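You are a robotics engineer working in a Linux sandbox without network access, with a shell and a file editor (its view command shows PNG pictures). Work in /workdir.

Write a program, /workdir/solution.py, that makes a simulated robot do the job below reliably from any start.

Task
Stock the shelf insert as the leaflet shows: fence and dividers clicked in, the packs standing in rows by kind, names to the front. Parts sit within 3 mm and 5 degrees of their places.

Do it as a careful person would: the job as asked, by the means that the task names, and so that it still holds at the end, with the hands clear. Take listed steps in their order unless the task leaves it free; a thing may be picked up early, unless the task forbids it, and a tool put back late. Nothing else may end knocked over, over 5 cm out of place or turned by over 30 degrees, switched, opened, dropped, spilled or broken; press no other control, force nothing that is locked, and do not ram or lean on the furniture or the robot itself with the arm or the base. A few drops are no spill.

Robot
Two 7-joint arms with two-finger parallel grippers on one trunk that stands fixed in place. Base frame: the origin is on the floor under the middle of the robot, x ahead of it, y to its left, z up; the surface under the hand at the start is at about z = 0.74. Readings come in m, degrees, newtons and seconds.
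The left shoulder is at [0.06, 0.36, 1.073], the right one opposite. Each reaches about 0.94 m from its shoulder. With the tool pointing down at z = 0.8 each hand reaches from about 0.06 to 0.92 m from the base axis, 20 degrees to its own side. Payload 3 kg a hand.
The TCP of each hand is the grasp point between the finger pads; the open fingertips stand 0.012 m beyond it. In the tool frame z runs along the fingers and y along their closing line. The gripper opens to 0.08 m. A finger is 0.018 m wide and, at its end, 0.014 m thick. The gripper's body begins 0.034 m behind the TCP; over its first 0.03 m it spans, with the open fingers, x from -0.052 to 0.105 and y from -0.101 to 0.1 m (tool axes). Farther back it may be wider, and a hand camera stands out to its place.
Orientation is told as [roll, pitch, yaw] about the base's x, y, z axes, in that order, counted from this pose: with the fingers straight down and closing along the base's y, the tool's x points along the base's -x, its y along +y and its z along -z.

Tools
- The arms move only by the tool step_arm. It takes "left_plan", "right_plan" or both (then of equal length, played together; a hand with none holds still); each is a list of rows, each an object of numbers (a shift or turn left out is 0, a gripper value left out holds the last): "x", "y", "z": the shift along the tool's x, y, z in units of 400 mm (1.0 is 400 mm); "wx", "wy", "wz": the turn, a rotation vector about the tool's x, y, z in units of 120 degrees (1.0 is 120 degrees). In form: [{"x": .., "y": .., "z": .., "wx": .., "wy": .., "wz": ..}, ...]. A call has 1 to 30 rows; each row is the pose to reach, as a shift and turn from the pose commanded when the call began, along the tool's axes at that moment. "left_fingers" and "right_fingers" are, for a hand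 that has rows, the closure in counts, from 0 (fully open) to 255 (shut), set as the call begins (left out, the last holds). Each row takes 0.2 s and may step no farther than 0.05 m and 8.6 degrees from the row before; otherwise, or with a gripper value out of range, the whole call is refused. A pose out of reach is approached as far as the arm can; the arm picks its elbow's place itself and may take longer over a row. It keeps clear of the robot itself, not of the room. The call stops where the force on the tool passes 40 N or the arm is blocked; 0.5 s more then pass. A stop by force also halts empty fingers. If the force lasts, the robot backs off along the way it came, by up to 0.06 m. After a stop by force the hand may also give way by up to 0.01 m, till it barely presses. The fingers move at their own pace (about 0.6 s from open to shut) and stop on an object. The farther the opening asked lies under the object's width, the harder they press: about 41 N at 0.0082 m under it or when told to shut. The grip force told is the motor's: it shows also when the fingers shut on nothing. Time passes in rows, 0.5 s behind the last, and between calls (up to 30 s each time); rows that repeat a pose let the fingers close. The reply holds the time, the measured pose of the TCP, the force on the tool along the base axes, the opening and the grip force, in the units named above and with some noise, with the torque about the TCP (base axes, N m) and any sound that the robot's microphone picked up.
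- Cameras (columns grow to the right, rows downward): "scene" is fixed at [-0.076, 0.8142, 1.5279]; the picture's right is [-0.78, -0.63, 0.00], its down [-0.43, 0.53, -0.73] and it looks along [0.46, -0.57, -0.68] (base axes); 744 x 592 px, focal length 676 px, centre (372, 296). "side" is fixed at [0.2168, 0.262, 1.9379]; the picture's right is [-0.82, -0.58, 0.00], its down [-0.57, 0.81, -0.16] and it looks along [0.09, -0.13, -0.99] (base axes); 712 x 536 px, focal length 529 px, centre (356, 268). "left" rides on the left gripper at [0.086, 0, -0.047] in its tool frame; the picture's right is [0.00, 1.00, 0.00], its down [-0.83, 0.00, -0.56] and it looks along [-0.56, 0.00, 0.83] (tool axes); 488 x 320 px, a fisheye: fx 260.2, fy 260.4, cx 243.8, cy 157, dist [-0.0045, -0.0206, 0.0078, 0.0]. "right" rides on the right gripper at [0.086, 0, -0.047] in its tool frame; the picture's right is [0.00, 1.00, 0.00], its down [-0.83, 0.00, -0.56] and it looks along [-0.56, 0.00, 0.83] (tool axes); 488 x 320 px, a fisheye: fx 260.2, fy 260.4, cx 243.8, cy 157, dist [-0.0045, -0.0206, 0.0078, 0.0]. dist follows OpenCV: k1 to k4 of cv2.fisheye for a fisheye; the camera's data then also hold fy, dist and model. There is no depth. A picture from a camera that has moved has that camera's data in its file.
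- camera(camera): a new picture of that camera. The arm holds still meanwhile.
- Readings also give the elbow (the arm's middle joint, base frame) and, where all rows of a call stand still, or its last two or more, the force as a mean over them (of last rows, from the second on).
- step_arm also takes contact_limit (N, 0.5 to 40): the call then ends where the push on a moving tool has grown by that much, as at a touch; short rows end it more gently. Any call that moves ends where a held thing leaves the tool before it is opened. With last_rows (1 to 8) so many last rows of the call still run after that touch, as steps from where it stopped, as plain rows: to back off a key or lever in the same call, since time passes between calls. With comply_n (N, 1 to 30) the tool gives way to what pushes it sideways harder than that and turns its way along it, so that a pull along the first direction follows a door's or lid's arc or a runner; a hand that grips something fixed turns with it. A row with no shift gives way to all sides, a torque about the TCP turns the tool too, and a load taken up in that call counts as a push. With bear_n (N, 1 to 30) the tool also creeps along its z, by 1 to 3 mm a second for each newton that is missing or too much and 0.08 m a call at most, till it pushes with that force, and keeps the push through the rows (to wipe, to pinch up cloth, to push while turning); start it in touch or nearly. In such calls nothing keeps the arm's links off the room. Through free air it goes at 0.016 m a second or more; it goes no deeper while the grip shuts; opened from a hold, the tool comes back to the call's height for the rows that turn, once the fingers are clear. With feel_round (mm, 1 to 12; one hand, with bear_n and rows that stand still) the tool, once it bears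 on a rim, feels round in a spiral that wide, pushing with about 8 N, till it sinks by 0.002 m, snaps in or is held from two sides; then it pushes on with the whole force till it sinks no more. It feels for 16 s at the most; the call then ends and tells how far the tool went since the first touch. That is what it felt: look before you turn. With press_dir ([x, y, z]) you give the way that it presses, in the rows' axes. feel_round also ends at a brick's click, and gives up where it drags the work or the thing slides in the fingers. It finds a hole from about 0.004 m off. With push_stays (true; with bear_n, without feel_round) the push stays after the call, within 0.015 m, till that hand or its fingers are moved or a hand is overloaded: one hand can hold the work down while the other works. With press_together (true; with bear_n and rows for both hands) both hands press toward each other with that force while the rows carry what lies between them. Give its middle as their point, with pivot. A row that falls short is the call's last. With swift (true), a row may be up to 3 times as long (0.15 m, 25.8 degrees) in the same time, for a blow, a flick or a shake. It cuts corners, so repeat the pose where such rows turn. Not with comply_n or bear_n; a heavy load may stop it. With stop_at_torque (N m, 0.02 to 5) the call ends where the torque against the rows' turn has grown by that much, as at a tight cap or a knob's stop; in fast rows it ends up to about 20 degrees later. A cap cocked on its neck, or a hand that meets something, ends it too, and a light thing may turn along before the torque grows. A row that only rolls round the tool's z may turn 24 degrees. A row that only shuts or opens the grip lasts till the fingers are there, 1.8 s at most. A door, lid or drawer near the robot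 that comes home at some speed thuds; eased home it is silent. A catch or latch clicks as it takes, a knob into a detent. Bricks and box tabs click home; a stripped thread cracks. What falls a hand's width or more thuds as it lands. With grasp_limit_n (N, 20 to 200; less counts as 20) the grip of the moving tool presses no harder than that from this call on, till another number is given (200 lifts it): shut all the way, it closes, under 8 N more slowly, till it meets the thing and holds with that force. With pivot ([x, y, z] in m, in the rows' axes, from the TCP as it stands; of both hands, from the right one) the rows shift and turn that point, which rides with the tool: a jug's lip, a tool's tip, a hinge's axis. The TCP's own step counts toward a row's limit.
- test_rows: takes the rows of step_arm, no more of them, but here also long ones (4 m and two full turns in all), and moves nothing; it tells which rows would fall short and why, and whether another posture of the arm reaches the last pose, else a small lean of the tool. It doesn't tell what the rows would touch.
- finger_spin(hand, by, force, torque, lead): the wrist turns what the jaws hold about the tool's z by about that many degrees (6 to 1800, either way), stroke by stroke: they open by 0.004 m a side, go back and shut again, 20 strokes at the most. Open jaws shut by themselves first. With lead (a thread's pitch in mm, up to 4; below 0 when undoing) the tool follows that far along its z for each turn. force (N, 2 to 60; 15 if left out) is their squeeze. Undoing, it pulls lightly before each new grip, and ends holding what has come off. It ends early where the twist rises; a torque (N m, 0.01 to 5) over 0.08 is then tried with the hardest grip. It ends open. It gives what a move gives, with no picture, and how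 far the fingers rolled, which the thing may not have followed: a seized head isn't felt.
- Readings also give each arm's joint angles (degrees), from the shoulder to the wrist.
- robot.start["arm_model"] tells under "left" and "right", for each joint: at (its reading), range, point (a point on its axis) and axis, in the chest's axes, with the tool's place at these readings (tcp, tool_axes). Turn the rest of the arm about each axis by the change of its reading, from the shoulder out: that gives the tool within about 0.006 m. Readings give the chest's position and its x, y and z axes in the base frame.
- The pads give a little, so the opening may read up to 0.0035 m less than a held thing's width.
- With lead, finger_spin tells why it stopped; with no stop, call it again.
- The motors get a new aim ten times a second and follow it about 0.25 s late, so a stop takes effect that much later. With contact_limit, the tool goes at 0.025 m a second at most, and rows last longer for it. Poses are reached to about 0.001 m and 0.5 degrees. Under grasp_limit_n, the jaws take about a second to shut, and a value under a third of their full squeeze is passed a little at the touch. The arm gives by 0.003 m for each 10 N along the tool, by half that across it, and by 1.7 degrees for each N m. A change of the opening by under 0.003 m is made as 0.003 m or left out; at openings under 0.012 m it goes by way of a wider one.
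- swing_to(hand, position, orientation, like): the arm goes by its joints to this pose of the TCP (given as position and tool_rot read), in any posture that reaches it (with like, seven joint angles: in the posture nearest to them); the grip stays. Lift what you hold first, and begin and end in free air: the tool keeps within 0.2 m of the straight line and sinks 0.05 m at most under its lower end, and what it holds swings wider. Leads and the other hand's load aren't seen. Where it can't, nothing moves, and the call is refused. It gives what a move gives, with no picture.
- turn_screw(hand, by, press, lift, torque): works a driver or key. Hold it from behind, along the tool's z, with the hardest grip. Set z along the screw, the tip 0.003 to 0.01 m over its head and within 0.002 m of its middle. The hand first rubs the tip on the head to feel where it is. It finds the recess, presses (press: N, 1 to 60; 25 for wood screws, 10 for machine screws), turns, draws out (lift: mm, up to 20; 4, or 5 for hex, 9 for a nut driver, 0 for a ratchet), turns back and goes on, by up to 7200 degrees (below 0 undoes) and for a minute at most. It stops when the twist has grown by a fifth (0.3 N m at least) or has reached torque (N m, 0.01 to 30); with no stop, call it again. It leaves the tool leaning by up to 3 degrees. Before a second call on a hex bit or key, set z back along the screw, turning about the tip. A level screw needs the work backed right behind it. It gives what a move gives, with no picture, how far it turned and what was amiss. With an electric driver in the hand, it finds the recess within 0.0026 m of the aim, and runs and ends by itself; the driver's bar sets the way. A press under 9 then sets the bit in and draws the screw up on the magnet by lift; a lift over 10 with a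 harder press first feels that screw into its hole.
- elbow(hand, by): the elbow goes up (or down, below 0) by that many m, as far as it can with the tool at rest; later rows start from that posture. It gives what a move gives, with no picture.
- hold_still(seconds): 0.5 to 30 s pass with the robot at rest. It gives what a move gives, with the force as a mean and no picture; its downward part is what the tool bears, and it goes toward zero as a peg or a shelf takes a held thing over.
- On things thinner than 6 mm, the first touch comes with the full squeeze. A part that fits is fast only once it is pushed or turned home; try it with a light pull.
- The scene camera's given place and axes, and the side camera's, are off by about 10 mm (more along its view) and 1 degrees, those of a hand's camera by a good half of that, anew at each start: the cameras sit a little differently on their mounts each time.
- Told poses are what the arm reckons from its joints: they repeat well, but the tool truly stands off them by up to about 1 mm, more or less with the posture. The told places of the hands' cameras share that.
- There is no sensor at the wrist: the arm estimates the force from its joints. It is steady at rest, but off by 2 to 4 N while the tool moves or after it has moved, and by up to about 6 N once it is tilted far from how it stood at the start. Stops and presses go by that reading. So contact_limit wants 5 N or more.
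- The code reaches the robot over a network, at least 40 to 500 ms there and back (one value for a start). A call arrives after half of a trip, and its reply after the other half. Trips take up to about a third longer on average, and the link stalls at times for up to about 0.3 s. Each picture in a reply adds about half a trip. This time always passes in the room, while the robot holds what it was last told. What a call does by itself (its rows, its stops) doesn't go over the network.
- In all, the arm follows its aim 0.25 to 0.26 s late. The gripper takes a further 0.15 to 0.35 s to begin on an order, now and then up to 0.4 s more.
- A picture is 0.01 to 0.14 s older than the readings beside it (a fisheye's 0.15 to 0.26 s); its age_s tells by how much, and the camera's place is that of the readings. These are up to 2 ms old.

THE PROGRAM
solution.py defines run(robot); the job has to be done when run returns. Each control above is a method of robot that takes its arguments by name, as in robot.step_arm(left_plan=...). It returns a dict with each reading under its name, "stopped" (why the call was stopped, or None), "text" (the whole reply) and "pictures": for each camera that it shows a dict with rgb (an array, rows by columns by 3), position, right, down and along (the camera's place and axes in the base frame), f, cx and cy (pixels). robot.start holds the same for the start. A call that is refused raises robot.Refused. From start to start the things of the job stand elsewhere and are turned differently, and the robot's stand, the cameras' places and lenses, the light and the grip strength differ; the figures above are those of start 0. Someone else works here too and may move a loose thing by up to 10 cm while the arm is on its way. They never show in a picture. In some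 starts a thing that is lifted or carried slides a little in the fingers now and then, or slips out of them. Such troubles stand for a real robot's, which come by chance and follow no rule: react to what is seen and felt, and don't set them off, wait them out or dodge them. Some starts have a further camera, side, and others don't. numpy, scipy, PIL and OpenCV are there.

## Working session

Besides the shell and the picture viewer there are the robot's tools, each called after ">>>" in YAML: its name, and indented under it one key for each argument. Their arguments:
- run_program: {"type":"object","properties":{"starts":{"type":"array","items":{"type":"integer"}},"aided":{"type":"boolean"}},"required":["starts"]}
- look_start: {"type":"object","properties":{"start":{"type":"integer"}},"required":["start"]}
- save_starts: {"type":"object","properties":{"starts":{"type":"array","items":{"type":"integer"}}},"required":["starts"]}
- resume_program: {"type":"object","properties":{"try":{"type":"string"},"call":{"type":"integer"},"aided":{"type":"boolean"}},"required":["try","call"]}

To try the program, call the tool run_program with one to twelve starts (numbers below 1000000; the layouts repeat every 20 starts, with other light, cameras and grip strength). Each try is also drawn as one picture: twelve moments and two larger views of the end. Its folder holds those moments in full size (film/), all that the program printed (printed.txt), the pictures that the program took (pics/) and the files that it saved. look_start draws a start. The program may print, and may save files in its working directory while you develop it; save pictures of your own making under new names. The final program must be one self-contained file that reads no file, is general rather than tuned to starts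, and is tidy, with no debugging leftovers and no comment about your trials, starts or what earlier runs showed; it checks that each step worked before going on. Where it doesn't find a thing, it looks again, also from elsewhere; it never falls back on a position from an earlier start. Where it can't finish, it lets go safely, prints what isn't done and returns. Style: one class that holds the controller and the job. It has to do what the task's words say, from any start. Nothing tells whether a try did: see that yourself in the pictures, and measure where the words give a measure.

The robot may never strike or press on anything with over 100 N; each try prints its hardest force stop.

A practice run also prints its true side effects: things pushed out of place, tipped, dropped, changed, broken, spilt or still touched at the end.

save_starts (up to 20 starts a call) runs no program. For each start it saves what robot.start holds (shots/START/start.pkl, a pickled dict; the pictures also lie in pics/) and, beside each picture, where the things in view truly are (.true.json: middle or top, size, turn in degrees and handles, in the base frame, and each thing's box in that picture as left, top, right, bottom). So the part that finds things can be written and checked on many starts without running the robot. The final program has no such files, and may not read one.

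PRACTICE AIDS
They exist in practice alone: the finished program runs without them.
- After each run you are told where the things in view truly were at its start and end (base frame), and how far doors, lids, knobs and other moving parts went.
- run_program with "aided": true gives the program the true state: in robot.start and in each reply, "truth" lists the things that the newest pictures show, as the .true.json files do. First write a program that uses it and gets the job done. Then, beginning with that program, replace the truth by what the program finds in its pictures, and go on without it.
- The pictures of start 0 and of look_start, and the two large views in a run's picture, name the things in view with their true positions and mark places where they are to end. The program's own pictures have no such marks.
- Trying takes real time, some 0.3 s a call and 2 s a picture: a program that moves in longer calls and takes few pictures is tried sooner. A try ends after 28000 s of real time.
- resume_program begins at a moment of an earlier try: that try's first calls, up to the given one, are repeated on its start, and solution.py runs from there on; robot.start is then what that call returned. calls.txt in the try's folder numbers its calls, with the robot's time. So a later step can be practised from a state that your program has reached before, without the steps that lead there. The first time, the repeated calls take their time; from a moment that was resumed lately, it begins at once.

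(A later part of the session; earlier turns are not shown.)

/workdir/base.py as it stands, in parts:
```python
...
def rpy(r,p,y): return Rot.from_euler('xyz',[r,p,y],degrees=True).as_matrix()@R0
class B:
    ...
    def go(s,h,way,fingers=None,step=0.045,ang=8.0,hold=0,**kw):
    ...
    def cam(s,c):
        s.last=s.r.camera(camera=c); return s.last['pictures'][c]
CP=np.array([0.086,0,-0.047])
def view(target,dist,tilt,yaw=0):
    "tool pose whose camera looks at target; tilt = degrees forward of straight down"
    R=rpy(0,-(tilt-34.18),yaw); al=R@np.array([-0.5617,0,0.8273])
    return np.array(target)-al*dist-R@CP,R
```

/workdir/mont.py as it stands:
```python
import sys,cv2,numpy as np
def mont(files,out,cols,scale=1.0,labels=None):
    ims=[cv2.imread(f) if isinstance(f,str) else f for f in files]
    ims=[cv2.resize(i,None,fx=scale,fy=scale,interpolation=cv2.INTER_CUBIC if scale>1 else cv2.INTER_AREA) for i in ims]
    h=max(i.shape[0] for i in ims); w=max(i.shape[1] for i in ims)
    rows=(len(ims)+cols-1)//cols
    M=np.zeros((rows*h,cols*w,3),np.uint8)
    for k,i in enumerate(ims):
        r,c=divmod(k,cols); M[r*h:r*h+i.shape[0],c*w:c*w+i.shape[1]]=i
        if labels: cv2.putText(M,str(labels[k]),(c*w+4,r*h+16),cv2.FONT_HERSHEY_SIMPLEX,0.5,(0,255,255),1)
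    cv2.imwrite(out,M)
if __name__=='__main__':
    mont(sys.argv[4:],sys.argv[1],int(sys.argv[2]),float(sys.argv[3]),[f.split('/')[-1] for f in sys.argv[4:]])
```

```bash
cd /workdir; ls runs/003_start12 runs/003_start12/pics; cat runs/003_start12/calls.txt | head -8; P=runs/003_start12/pics; python3 -c "
from mont import *
import glob
fs=sorted(f for f in glob.glob('$P/*_left.png'))
print(fs)
r=lambda f:cv2.imread(f)[::-1,::-1].copy()
mont([r(f) for f in fs[1:2]],'v/a.png',1,3)
mont([r(f) for f in fs[2:6]],'v/b.png',2,2)
mont([r(f) for f in fs[6:10]],'v/c.png',2,2)
mont([r(f) for f in fs[11:17]],'v/d.png',2,2)
"
```

```text
runs/003_start12:
calls.txt
film
film.png
pics
printed.txt
solution.py

runs/003_start12/pics:
000_left.json
000_left.png
000_right.json
000_right.png
000_scene.json
000_scene.png
000_side.json
000_side.png
004_left.json
004_left.png
007_left.json
007_left.png
009_left.json
009_left.png
011_left.json
011_left.png
014_left.json
014_left.png
016_left.json
016_left.png
018_left.json
018_left.png
021_left.json
021_left.png
023_left.json
023_left.png
027_left.json
027_left.png
029_left.json
029_left.png
032_left.json
032_left.png
034_left.json
034_left.png
037_left.json
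037_left.png
039_left.json
039_left.png
041_left.json
041_left.png
1 1.6 s step_arm
2 3.0 s step_arm
3 4.5 s step_arm
4 4.8 s camera
5 6.6 s step_arm
6 6.8 s camera
7 8.4 s step_arm
8 8.7 s camera
['runs/003_start12/pics/000_left.png', 'runs/003_start12/pics/004_left.png', 'runs/003_start12/pics/007_left.png', 'runs/003_start12/pics/009_left.png', 'runs/003_start12/pics/011_left.png', 'runs/003_start12/pics/014_left.png', 'runs/003_start12/pics/016_left.png', 'runs/003_start12/pics/018_left.png', 'runs/003_start12/pics/021_left.png', 'runs/003_start12/pics/023_left.png', 'runs/003_start12/pics/027_left.png', 'runs/003_start12/pics/029_left.png', 'runs/003_start12/pics/032_left.png', 'runs/003_start12/pics/034_left.png', 'runs/003_start12/pics/037_left.png', 'runs/003_start12/pics/039_left.png', 'runs/003_start12/pics/041_left.png']
```

View /workdir/v/a.png

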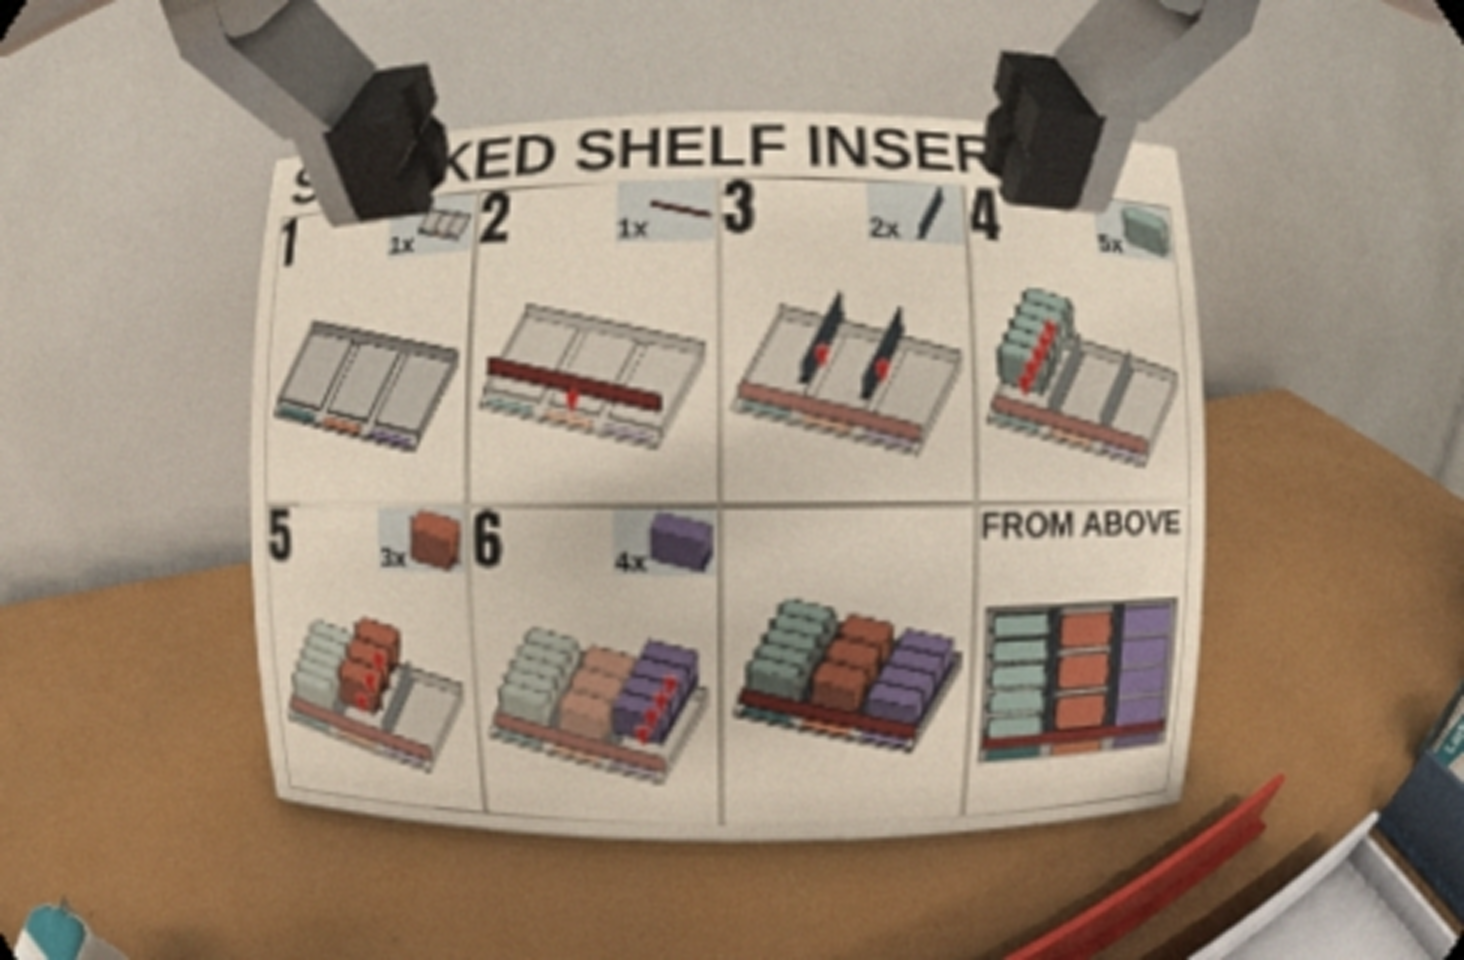

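View /workdir/v/c.png

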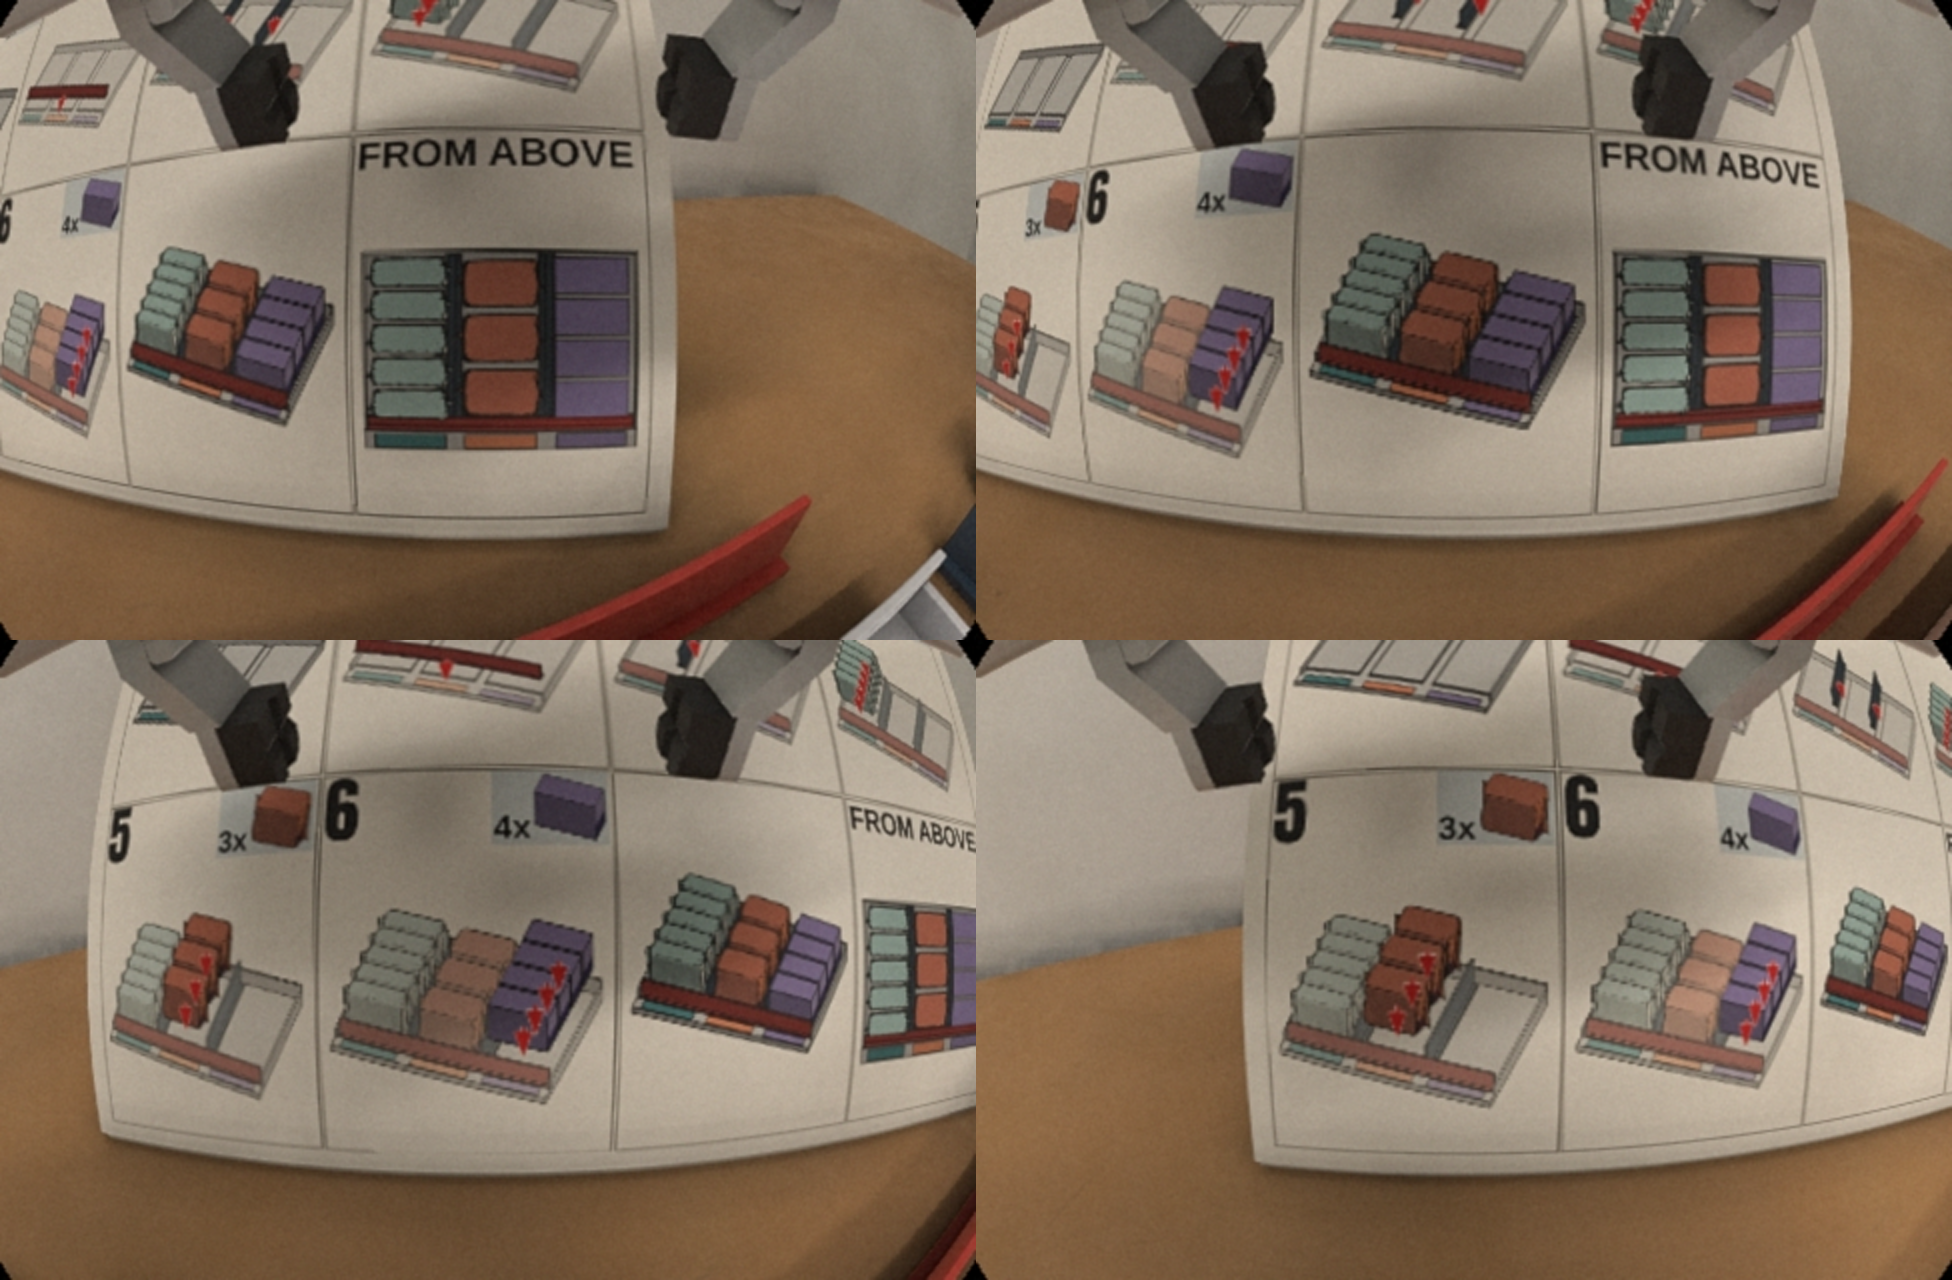

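View /workdir/v/d.png

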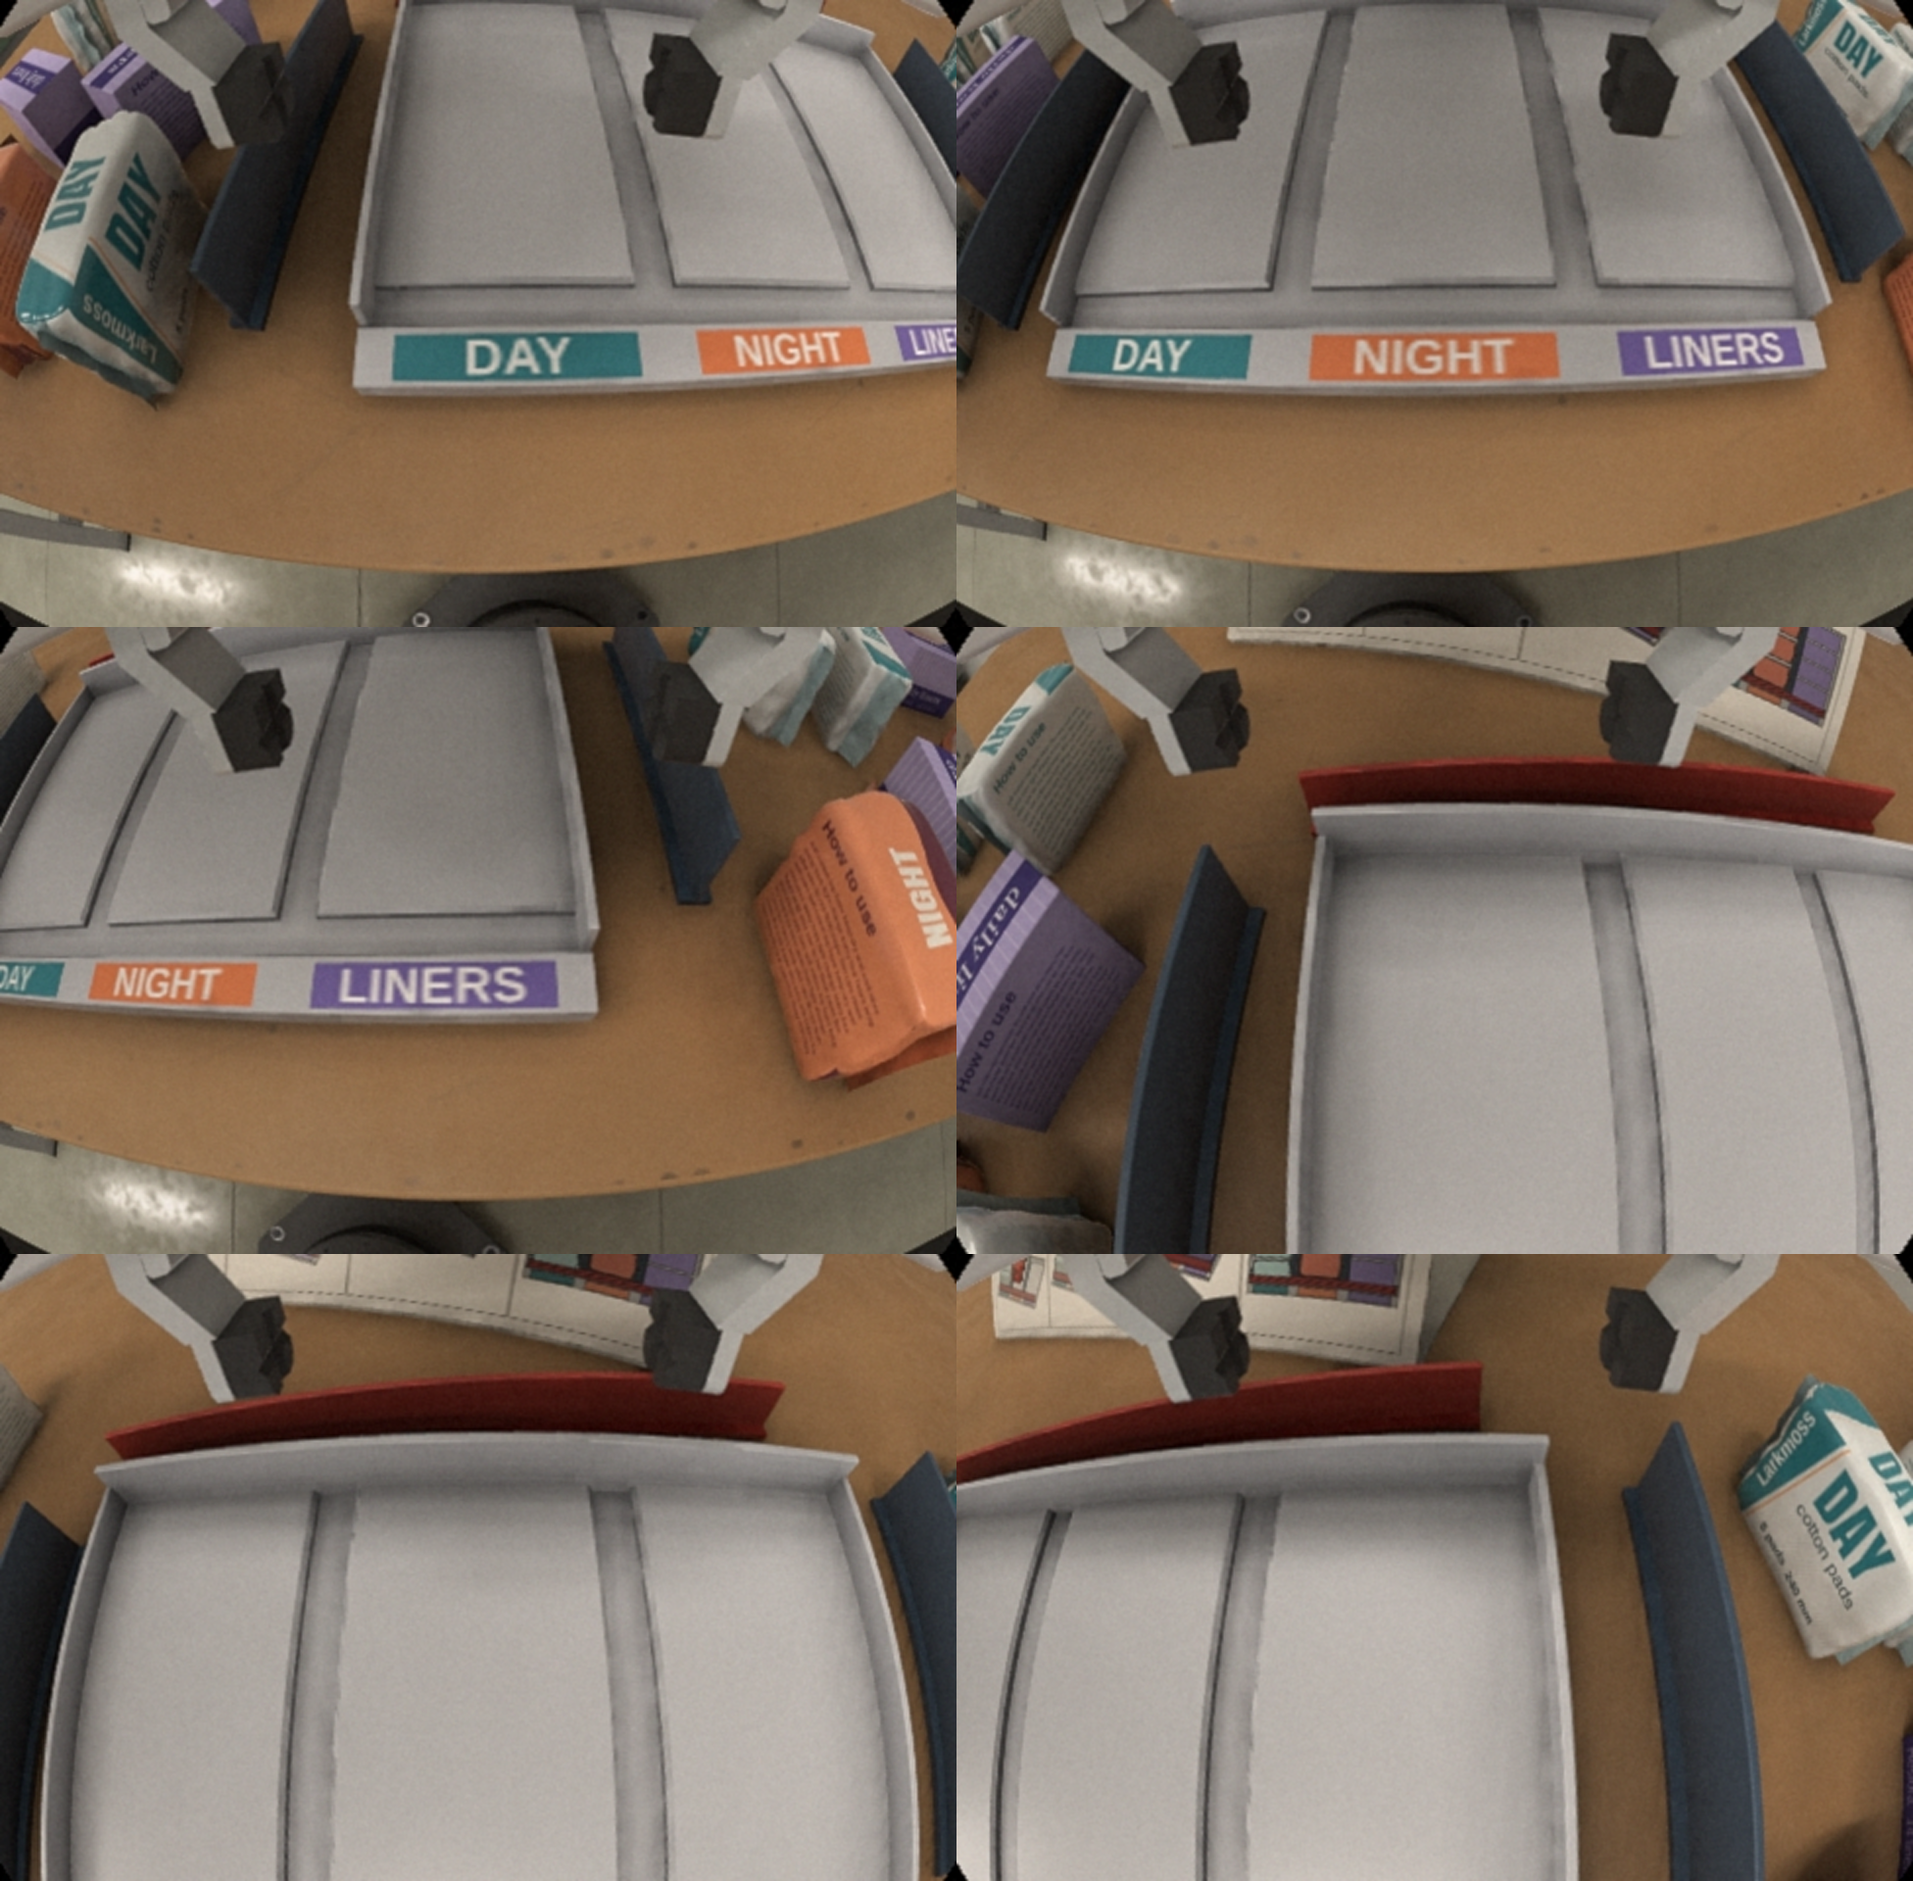

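View /workdir/runs/003_start12/film.png

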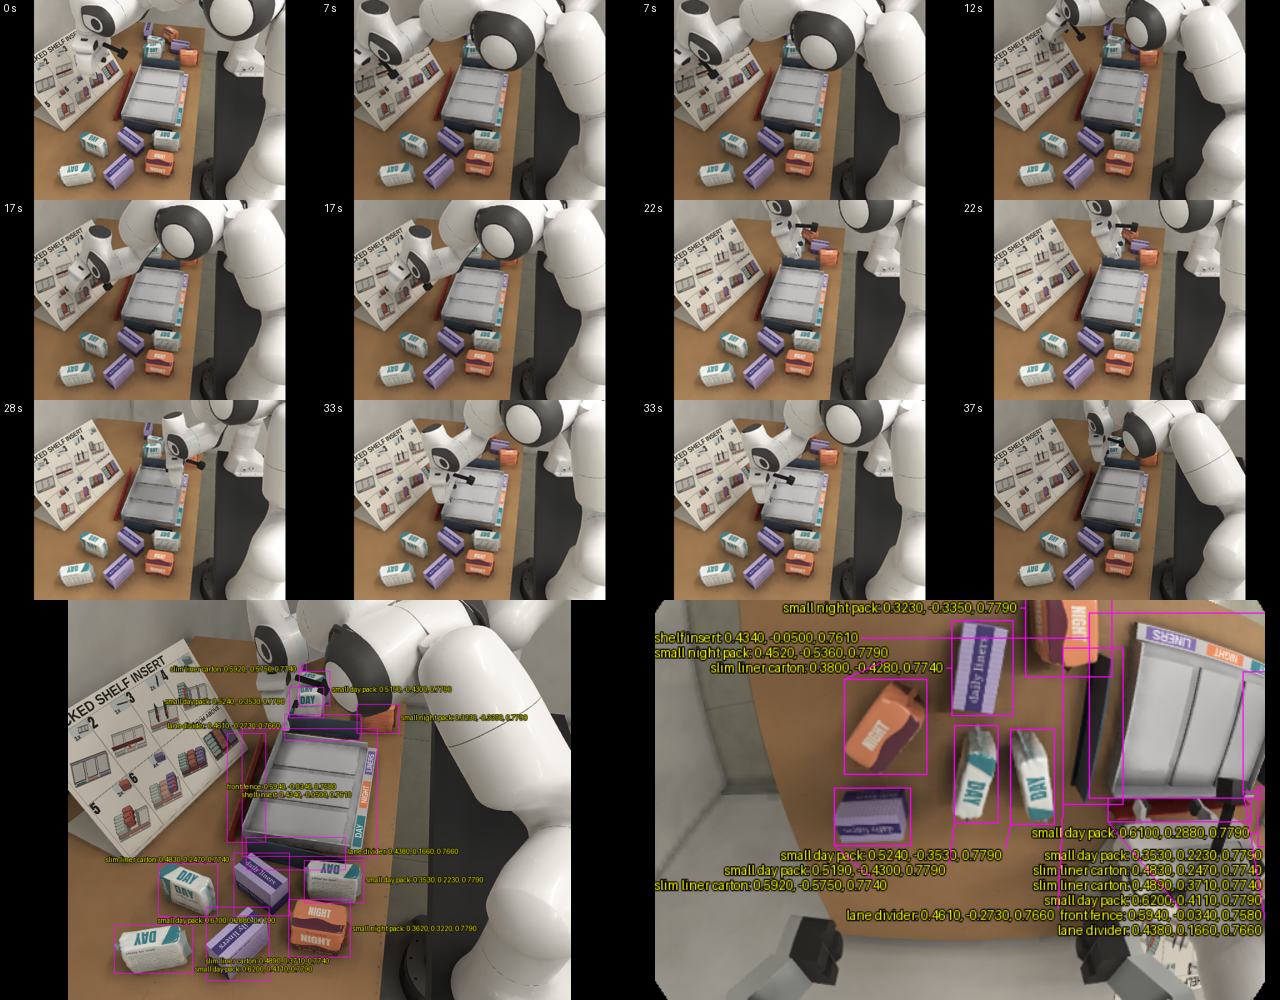

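```bash
cd /workdir; ls runs/003_start12/film; cat runs/003_start12/pics/027_left.json; grep -v "^{" runs/003_start12/printed.txt | head -5; grep -i "insert\|fence" runs/003_start12/printed.txt
```

```text
00_0s.png
01_7s.png
02_7s.png
03_12s.png
04_17s.png
05_17s.png
06_22s.png
07_22s.png
08_28s.png
09_33s.png
10_33s.png
11_37s.png
{"position": [0.3759, -0.0497, 1.0755], "right": [0.0007, 1.0, 0.0008], "down": [0.984, -0.0009, 0.1784], "along": [0.1784, 0.0007, -0.984], "f": 260.2, "cx": 243.8, "cy": 157.0, "fy": 260.4, "dist": [-0.0045, -0.0206, 0.0078, 0.0], "model": "fisheye", "age_s": 0.168}time: 1.6
left_position: [0.6178, 0.1134, 1.0039]
left_tool_rot: [0.0, 0.1, 0.0]
left_force: [-0.4, 0.1, -1.2]
left_moment: [0.01, -0.07, -0.02]
{'name': 'front fence', 'centre': [0.594, -0.034, 0.758], 'size': [0.336, 0.016, 0.036], 'yaw': -86.0, 'tilt': 0, 'foot_top_z': [0.74, 0.776]}
{'name': 'shelf insert leaflet', 'centre': [0.791, -0.002, 0.873], 'size': [0.42, 0.193, 0.265], 'yaw': -108.0, 'tilt': 0, 'foot_top_z': [0.74, 1.005]}
```

```bash
cd /workdir; cat > ex2.py <<'E'
def run(robot):
    b=B(robot); shots=[]
    def snap(h,tag):
        p=b.cam(h); shots.append(dict(tag=tag,hand=h,pic=p,pos=b.last[h+'_position'],rot=b.last[h+'_tool_rot'],j=b.last[h+'_joint angles']))
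    L=np.array([0.791,-0.002,0.873]); yaw=-18
    u=np.array([-np.sin(np.radians(yaw)),np.cos(np.radians(yaw)),0])
    up=np.array([0.5*np.cos(np.radians(yaw)),0.5*np.sin(np.radians(yaw)),0.86])
    b.go('left',[([0.4,0.45,1.1],rpy(0,0,0))])
    b.go('right',[([0.5,-0.2,1.05],rpy(0,0,0))])
    c=L-np.array([0.015,0,0])
    rng=np.random.default_rng(0)
    for i in range(12):
        t=c+u*(-0.15+rng.uniform(-.008,.008))+up*(-0.058+rng.uniform(-.006,.006))
        ok=b.go('right',[view(t,0.132,60+rng.uniform(-4,4),yaw+rng.uniform(-6,6))],hold=2); snap('right','leaf')
        if not ok: break
    for i in range(4):
        t=c+u*(-0.05+rng.uniform(-.008,.008))+up*(-0.058+rng.uniform(-.006,.006))
        ok=b.go('right',[view(t,0.135,60+rng.uniform(-4,4),yaw+rng.uniform(-6,6))],hold=2); snap('right','leaf7')
    b.go('right',[([0.5,-0.1,1.05],rpy(0,0,0))])
    I=np.array([0.434,-0.05,0.75])
    for h in('right','left'):
        sg=1 if h=='left' else -1
        for (dx,dy,d,t,y) in [(0,0,.3,15,0),(-.1,0,.2,25,0),(-.1,.1,.17,40,0),(-.1,-.1,.17,40,0),(.08,.1,.18,30,0),(.08,-.1,.18,30,0),(0,0,.28,30,45),(0,0,.28,34,90),(-.08,.1,.17,34,90),(-.08,-.1,.17,34,90),(.06,0,.2,34,90),(0,0,.28,34,0),(0,0,.28,30,-45),(0,0,.28,34,-90),(-.08,.1,.17,34,-90),(-.08,-.1,.17,34,-90),(.06,0,.2,34,-90)]:
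            ok=b.go(h,[view(I+[dx,dy,0],d,t,y)],hold=2); snap(h,'ins')
            print(h,dx,dy,d,t,y,b.last[h+'_position'],np.round(b.cmd[h][0],4),b.last[h+'_tool_rot'],b.last[h+'_joint angles'])
        b.go(h,[([0.45,sg*0.1,1.05],rpy(0,0,0)),([0.4,sg*0.45,1.1],rpy(0,0,0))])
    pickle.dump(shots,open('shots.pkl','wb'))
E
cat base.py ex2.py > solution.py
```

```text
(no output)
```

>>> run_program:
  starts: [12]
  aided: true

```text
start 12: the program crashed; ended at 7 s after 4 calls; force stops 0; side effects: none; picture: runs/004_start12/film.png
truly, at the start (base frame, m): small day pack middle [0.353, 0.223, 0.779], turned 3.0 degrees; slim liner carton middle [0.483, 0.247, 0.774], turned 150.0 degrees; small night pack middle [0.362, 0.322, 0.779], turned 180.0 degrees; small day pack middle [0.61, 0.288, 0.779], turned 167.0 degrees; slim liner carton middle [0.489, 0.371, 0.774], turned 60.0 degrees; small day pack middle [0.62, 0.411, 0.779], turned 21.0 degrees; small night pack middle [0.323, -0.335, 0.779], turned 6.0 degrees; small day pack middle [0.524, -0.353, 0.779], turned -164.0 degrees; slim liner carton middle [0.38, -0.428, 0.774], turned 173.0 degrees; small day pack middle [0.519, -0.43, 0.779], turned -11.0 degrees; small night pack middle [0.452, -0.536, 0.779], turned 140.0 degrees; slim liner carton middle [0.592, -0.575, 0.774], turned -86.0 degrees; front fence middle [0.594, -0.034, 0.758], turned -86.0 degrees; lane divider middle [0.438, 0.166, 0.766], turned -95.0 degrees; lane divider middle [0.461, -0.273, 0.766], turned -89.0 degrees; shelf insert leaflet middle [0.791, -0.002, 0.873], turned -108.0 degrees
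truly, at the end (base frame, m): small day pack middle [0.353, 0.223, 0.779], turned 3.0 degrees; slim liner carton middle [0.483, 0.247, 0.774], turned 150.0 degrees; small night pack middle [0.362, 0.322, 0.779], turned 180.0 degrees; small day pack middle [0.61, 0.288, 0.779], turned 167.0 degrees; slim liner carton middle [0.489, 0.371, 0.774], turned 60.0 degrees; small day pack middle [0.62, 0.411, 0.779], turned 21.0 degrees; small night pack middle [0.323, -0.335, 0.779], turned 6.0 degrees; small day pack middle [0.524, -0.353, 0.779], turned -164.0 degrees; slim liner carton middle [0.38, -0.428, 0.774], turned 173.0 degrees; small day pack middle [0.519, -0.43, 0.779], turned -11.0 degrees; slim liner carton middle [0.592, -0.575, 0.774], turned -86.0 degrees; front fence middle [0.594, -0.034, 0.758], turned -86.0 degrees; lane divider middle [0.438, 0.166, 0.766], turned -95.0 degrees; lane divider middle [0.461, -0.273, 0.766], turned -89.0 degrees; shelf insert leaflet middle [0.791, -0.002, 0.873], turned -108.0 degrees; shelf insert middle [0.434, -0.05, 0.761], turned -90.0 degrees
Traceback (most recent call last):
  File "solution.py", line 58, in run
    ok=b.go('right',[view(t,0.132,60+rng.uniform(-4,4),yaw+rng.uniform(-6,6))],hold=2); snap('right','leaf')
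                                                                                        ~~~~^^^^^^^^^^^^^^^^
  File "solution.py", line 48, in snap
    p=b.cam(h); shots.append(dict(tag=tag,hand=h,pic=p,pos=b.last[h+'_position'],rot=b.last[h+'_tool_rot'],j=b.last[h+'_joint angles']))
                                                           ~~~~~~^^^^^^^^^^^^^^^
KeyError: 'right_position'
```

```bash
cd /workdir; sed -i "s/s.last=s.r.camera(camera=c); return s.last\['pictures'\]\[c\]/s.lc=s.r.camera(camera=c); return s.lc['pictures'][c]/" base.py; cat base.py ex2.py > solution.py
```

```text
(no output)
```

>>> run_program:
  starts: [12]
  aided: true

```text
start 12: the program ran to its end; ended at 133 s after 105 calls; force stops 0; side effects: none; picture: runs/005_start12/film.png
truly, at the start (base frame, m): small day pack middle [0.353, 0.223, 0.779], turned 3.0 degrees; slim liner carton middle [0.483, 0.247, 0.774], turned 150.0 degrees; small night pack middle [0.362, 0.322, 0.779], turned 180.0 degrees; small day pack middle [0.61, 0.288, 0.779], turned 167.0 degrees; slim liner carton middle [0.489, 0.371, 0.774], turned 60.0 degrees; small day pack middle [0.62, 0.411, 0.779], turned 21.0 degrees; small night pack middle [0.323, -0.335, 0.779], turned 6.0 degrees; small day pack middle [0.524, -0.353, 0.779], turned -164.0 degrees; slim liner carton middle [0.38, -0.428, 0.774], turned 173.0 degrees; small day pack middle [0.519, -0.43, 0.779], turned -11.0 degrees; small night pack middle [0.452, -0.536, 0.779], turned 140.0 degrees; slim liner carton middle [0.592, -0.575, 0.774], turned -86.0 degrees; front fence middle [0.594, -0.034, 0.758], turned -86.0 degrees; lane divider middle [0.438, 0.166, 0.766], turned -95.0 degrees; lane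 divider middle [0.461, -0.273, 0.766], turned -89.0 degrees; shelf insert leaflet middle [0.791, -0.002, 0.873], turned -108.0 degrees
truly, at the end (base frame, m): small day pack middle [0.353, 0.223, 0.779], turned 3.0 degrees; slim liner carton middle [0.483, 0.247, 0.774], turned 150.0 degrees; small night pack middle [0.362, 0.322, 0.779], turned 180.0 degrees; small day pack middle [0.61, 0.288, 0.779], turned 167.0 degrees; slim liner carton middle [0.489, 0.371, 0.774], turned 60.0 degrees; small day pack middle [0.62, 0.411, 0.779], turned 21.0 degrees; small night pack middle [0.323, -0.335, 0.779], turned 6.0 degrees; small day pack middle [0.524, -0.353, 0.779], turned -164.0 degrees; slim liner carton middle [0.38, -0.428, 0.774], turned 173.0 degrees; small day pack middle [0.519, -0.43, 0.779], turned -11.0 degrees; small night pack middle [0.452, -0.536, 0.779], turned 140.0 degrees; slim liner carton middle [0.592, -0.575, 0.774], turned -86.0 degrees; front fence middle [0.594, -0.034, 0.758], turned -86.0 degrees; lane divider middle [0.438, 0.166, 0.766], turned -95.0 degrees; lane divider middle [0.461, -0.273, 0.766], turned -89.0 degrees
0.0] [131.2, 17.6, -84.4, 159.5, 44.6, 25.3, 95.4]
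right 0.06 0 0.2 34 -90 [0.4932, -0.0237, 0.8684] [ 0.494  -0.024   0.8685] [0.1, 0.1, -90.0] [96.2, 34.6, -58.5, 125.0, 44.0, 44.2, 98.3]
left 0 0 0.3 15 0 [0.4219, -0.05, 0.9665] [ 0.4222 -0.05    0.9671] [0.1, 19.3, -0.1] [25.5, 15.1, 20.2, 114.3, 9.3, 65.5, 40.6]
left -0.1 0 0.2 25 0 [0.3264, -0.05, 0.871] [ 0.3269 -0.05    0.8711] [0.1, 9.3, -0.2] [32.6, 12.9, 22.4, 135.8, 4.2, 37.8, 51.0]
left -0.1 0.1 0.17 40 0 [0.3153, 0.0506, 0.8419] [0.3151 0.05   0.8422] [0.0, -5.9, 0.1] [34.5, 4.1, 14.0, 157.5, -20.5, 15.6, 68.2]
left -0.1 -0.1 0.17 40 0 [0.3148, -0.1496, 0.8416] [ 0.3151 -0.15    0.8422] [0.1, -5.8, 0.1] [47.1, 24.9, 16.4, 124.0, -23.5, 31.4, 82.0]
left 0.08 0.1 0.18 30 0 [0.5063, 0.0505, 0.8526] [0.5064 0.05   0.8527] [-0.1, 4.2, 0.0] [16.4, 21.5, 17.5, 126.1, -6.6, 37.0, 38.4]
left 0.08 -0.1 0.18 30 0 [0.506, -0.1496, 0.8528] [ 0.5064 -0.15    0.8527] [-0.1, 4.2, 0.0] [33.5, 40.5, 17.3, 94.1, -10.4, 50.0, 54.0]
left 0 0 0.28 30 45 [0.3933, -0.0902, 0.9392] [ 0.3933 -0.0907  0.9393] [0.2, 4.2, 45.2] [37.7, 12.2, 15.1, 124.4, 1.4, 43.4, 96.7]
left 0 0 0.28 34 90 [0.4336, -0.1203, 0.9347] [ 0.434  -0.1207  0.9349] [0.1, 0.3, 90.0] [105.1, 34.3, -58.4, 111.7, 36.5, 54.5, 118.6]
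left -0.08 0.1 0.17 34 90 [0.3538, 0.0412, 0.8439] [0.354  0.0408 0.8437] [0.1, 0.3, 90.0] [122.7, 25.7, -68.2, 146.7, 49.0, 32.7, 102.7]
left -0.08 -0.1 0.17 34 90 [0.3532, -0.1594, 0.8431] [ 0.354  -0.1592  0.8437] [0.1, 0.3, 90.0] [112.7, 45.2, -55.2, 113.9, 50.9, 48.9, 118.6]
left 0.06 0 0.2 34 90 [0.4939, -0.0757, 0.868] [ 0.494  -0.076   0.8685] [0.1, 0.3, 90.0] [96.8, 45.3, -57.0, 110.0, 48.8, 52.8, 105.1]
left 0 0 0.28 34 0 [0.3631, -0.0499, 0.9344] [ 0.3633 -0.05    0.9349] [0.1, 0.0, 0.2] [117.3, 11.7, -63.7, 134.1, 15.7, 41.9, 42.5]
left 0 0 0.28 30 -45 [0.3927, -0.0086, 0.9389] [ 0.3933 -0.0093  0.9393] [0.0, 4.2, -45.0] [107.6, 8.5, -59.8, 133.6, 10.4, 46.8, -4.7]
left 0 0 0.28 34 -90 [0.4338, 0.021, 0.9345] [0.434  0.0207 0.9349] [-0.2, 0.0, -90.0] [95.9, 7.4, -53.5, 135.3, 9.3, 40.8, -54.5]
left -0.08 0.1 0.17 34 -90 [0.3542, 0.0594, 0.8435] [0.354  0.0592 0.8437] [-0.2, 0.0, -90.0] [98.5, 10.1, -49.2, 151.8, 20.2, 23.0, -58.9]
left -0.08 -0.1 0.17 34 -90 [0.3537, -0.1406, 0.8431] [ 0.354  -0.1408  0.8437] [-0.2, 0.0, -90.0] [95.9, 31.6, -36.3, 119.2, 30.2, 38.5, -50.6]
left 0.06 0 0.2 34 -90 [0.4937, -0.0236, 0.868] [ 0.494  -0.024   0.8685] [-0.1, 0.2, -90.0] [81.1, 29.1, -40.1, 119.8, 28.5, 41.0, -67.6]
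```

```bash
cd /workdir; cat > vis0.py <<'E'
import numpy as np,cv2,pickle
from scipy.spatial.transform import Rotation as Rot
def proj_cam(p,X):
    r=np.hypot(X[...,0],X[...,1])+1e-12; th=np.arctan2(r,X[...,2]); k=p['dist']; t2=th*th
    td=th*(1+t2*(k[0]+t2*(k[1]+t2*(k[2]+t2*k[3]))))
    return np.stack([p['f']*td*X[...,0]/r+p['cx'],p['fy']*td*X[...,1]/r+p['cy']],-1)
def campose(p,cal=None):
    R=np.stack([p['right'],p['down'],p['along']],1); U,_,V=np.linalg.svd(R); R=U@V; c=np.array(p['position'])
    if cal is not None: c=c+R@cal[:3]; R=R@Rot.from_rotvec(cal[3:6]).as_matrix()
    return c,R
def proj(p,X,cal=None):
    c,R=campose(p,cal); return proj_cam(p,(X-c)@R)
def undist(p,f,W,H):
    u,v=np.meshgrid(np.arange(W),np.arange(H)); X=np.stack([(u-W/2)/f,(v-H/2)/f,np.ones_like(u)],-1)
    m=proj_cam(p,X).astype(np.float32); return cv2.remap(p['rgb'],m[...,0],m[...,1],cv2.INTER_CUBIC)
E
cat > leaf.py <<'E'
from vis0 import *
S=[s for s in pickle.load(open('runs/005_start12/shots.pkl','rb')) if s['tag']=='leaf']
ims=[undist(s['pic'],900,1100,1000)[::-1,::-1].copy() for s in S]
cv2.imwrite('v/a.png',ims[0][...,::-1])
pickle.dump(ims,open('v/leafims.pkl','wb'))
E
python3 leaf.py
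```

```text
(no output)
```

View /workdir/v/a.png

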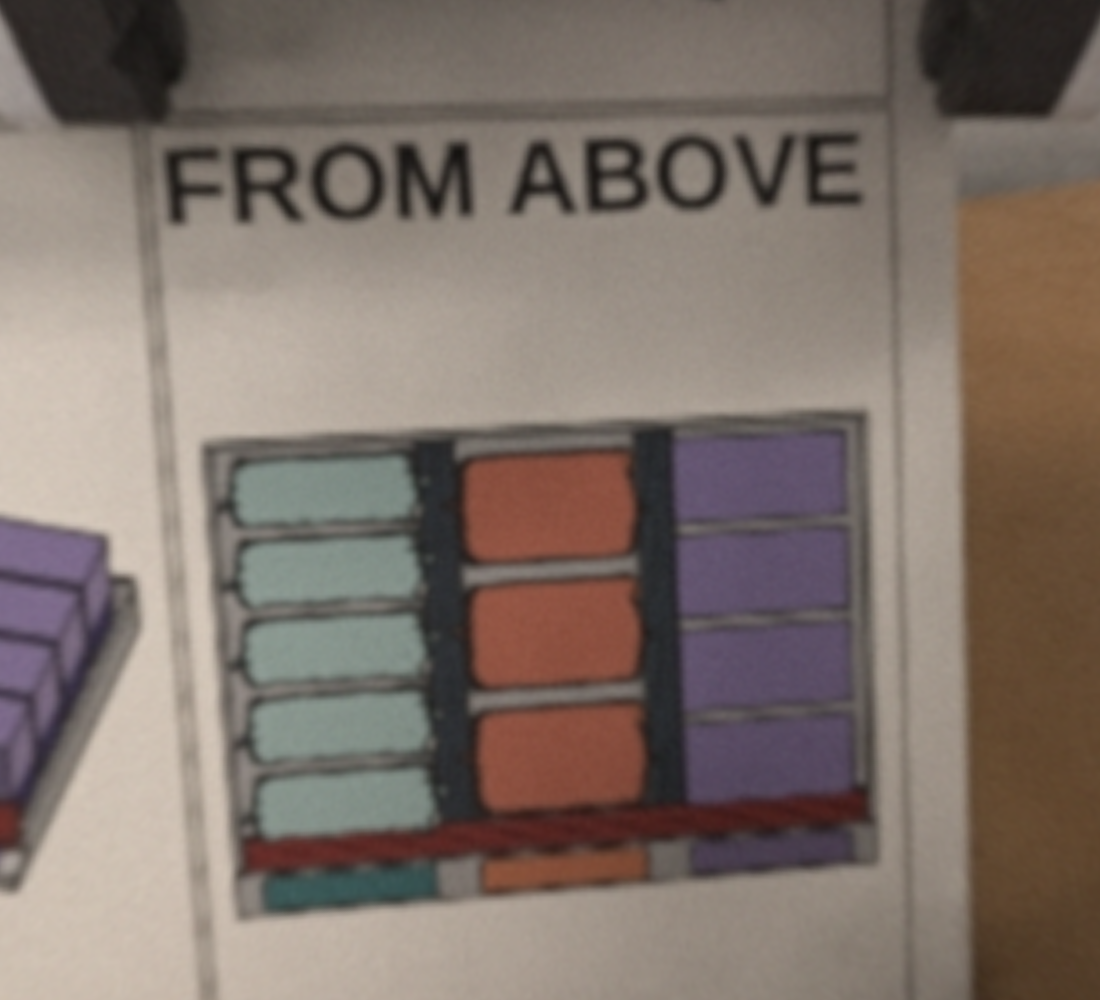

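```bash
cd /workdir; cat > leaf2.py <<'E'
from vis0 import *
ims=pickle.load(open('v/leafims.pkl','rb'))
k=4; m=15
src=np.float32([[205,443],[867,411],[877,861],[241,917]]); dst=(np.float32([[0,0],[346,0],[346,249],[0,249]])+m)*k
H0=cv2.getPerspectiveTransform(src,dst); sz=((346+2*m)*k,(249+2*m)*k)
ref=cv2.warpPerspective(ims[0],H0,sz,flags=cv2.INTER_CUBIC)
sift=cv2.SIFT_create(); g=lambda i:cv2.cvtColor(i,cv2.COLOR_RGB2GRAY)
k0,d0=sift.detectAndCompute(g(ims[0]),None); acc=[]
for im in ims:
    k1,d1=sift.detectAndCompute(g(im),None)
    mm=[a for a,b in cv2.BFMatcher().knnMatch(d1,d0,k=2) if a.distance<.7*b.distance]
    H,inl=cv2.findHomography(np.float32([k1[a.queryIdx].pt for a in mm]),np.float32([k0[a.trainIdx].pt for a in mm]),cv2.RANSAC,3)
    w=cv2.warpPerspective(im,H0@H,sz,flags=cv2.INTER_CUBIC)
    try: cc,W=cv2.findTransformECC(g(ref).astype('f4'),g(w).astype('f4'),np.eye(3,dtype='f4'),cv2.MOTION_HOMOGRAPHY,(3,60,1e-6),None,5)
    except Exception as e: print(e); continue
    print(inl.sum(),cc)
    acc.append(cv2.warpPerspective(im,np.linalg.inv(W)@H0@H,sz,flags=cv2.INTER_CUBIC).astype('f4'))
A=np.mean(acc,0); np.save('v/leaf.npy',A)
Sh=np.clip((A+1.2*(A-cv2.GaussianBlur(A,(0,0),6)))*1.4,0,255).astype('u1')
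for x in range(0,350,10): cv2.line(Sh,((x+m)*k,0),((x+m)*k,20 if x%50 else 40),(0,0,255),1)
for y in range(0,250,10): cv2.line(Sh,(0,(y+m)*k),(20 if y%50 else 40,(y+m)*k),(0,0,255),1)
cv2.imwrite('v/a.png',Sh[...,::-1])
E
python3 leaf2.py
```

```text
284 1.0000000037899106
96 0.9797915383258419
104 0.8638115925748552
103 0.9623938787356839
115 0.99042969248519
88 0.9658381348447097
77 0.9517701323723348
106 0.976596865519603
105 0.9843181545882391
106 0.9728109939241543
103 0.974536341804833
96 0.9897250338571574
```

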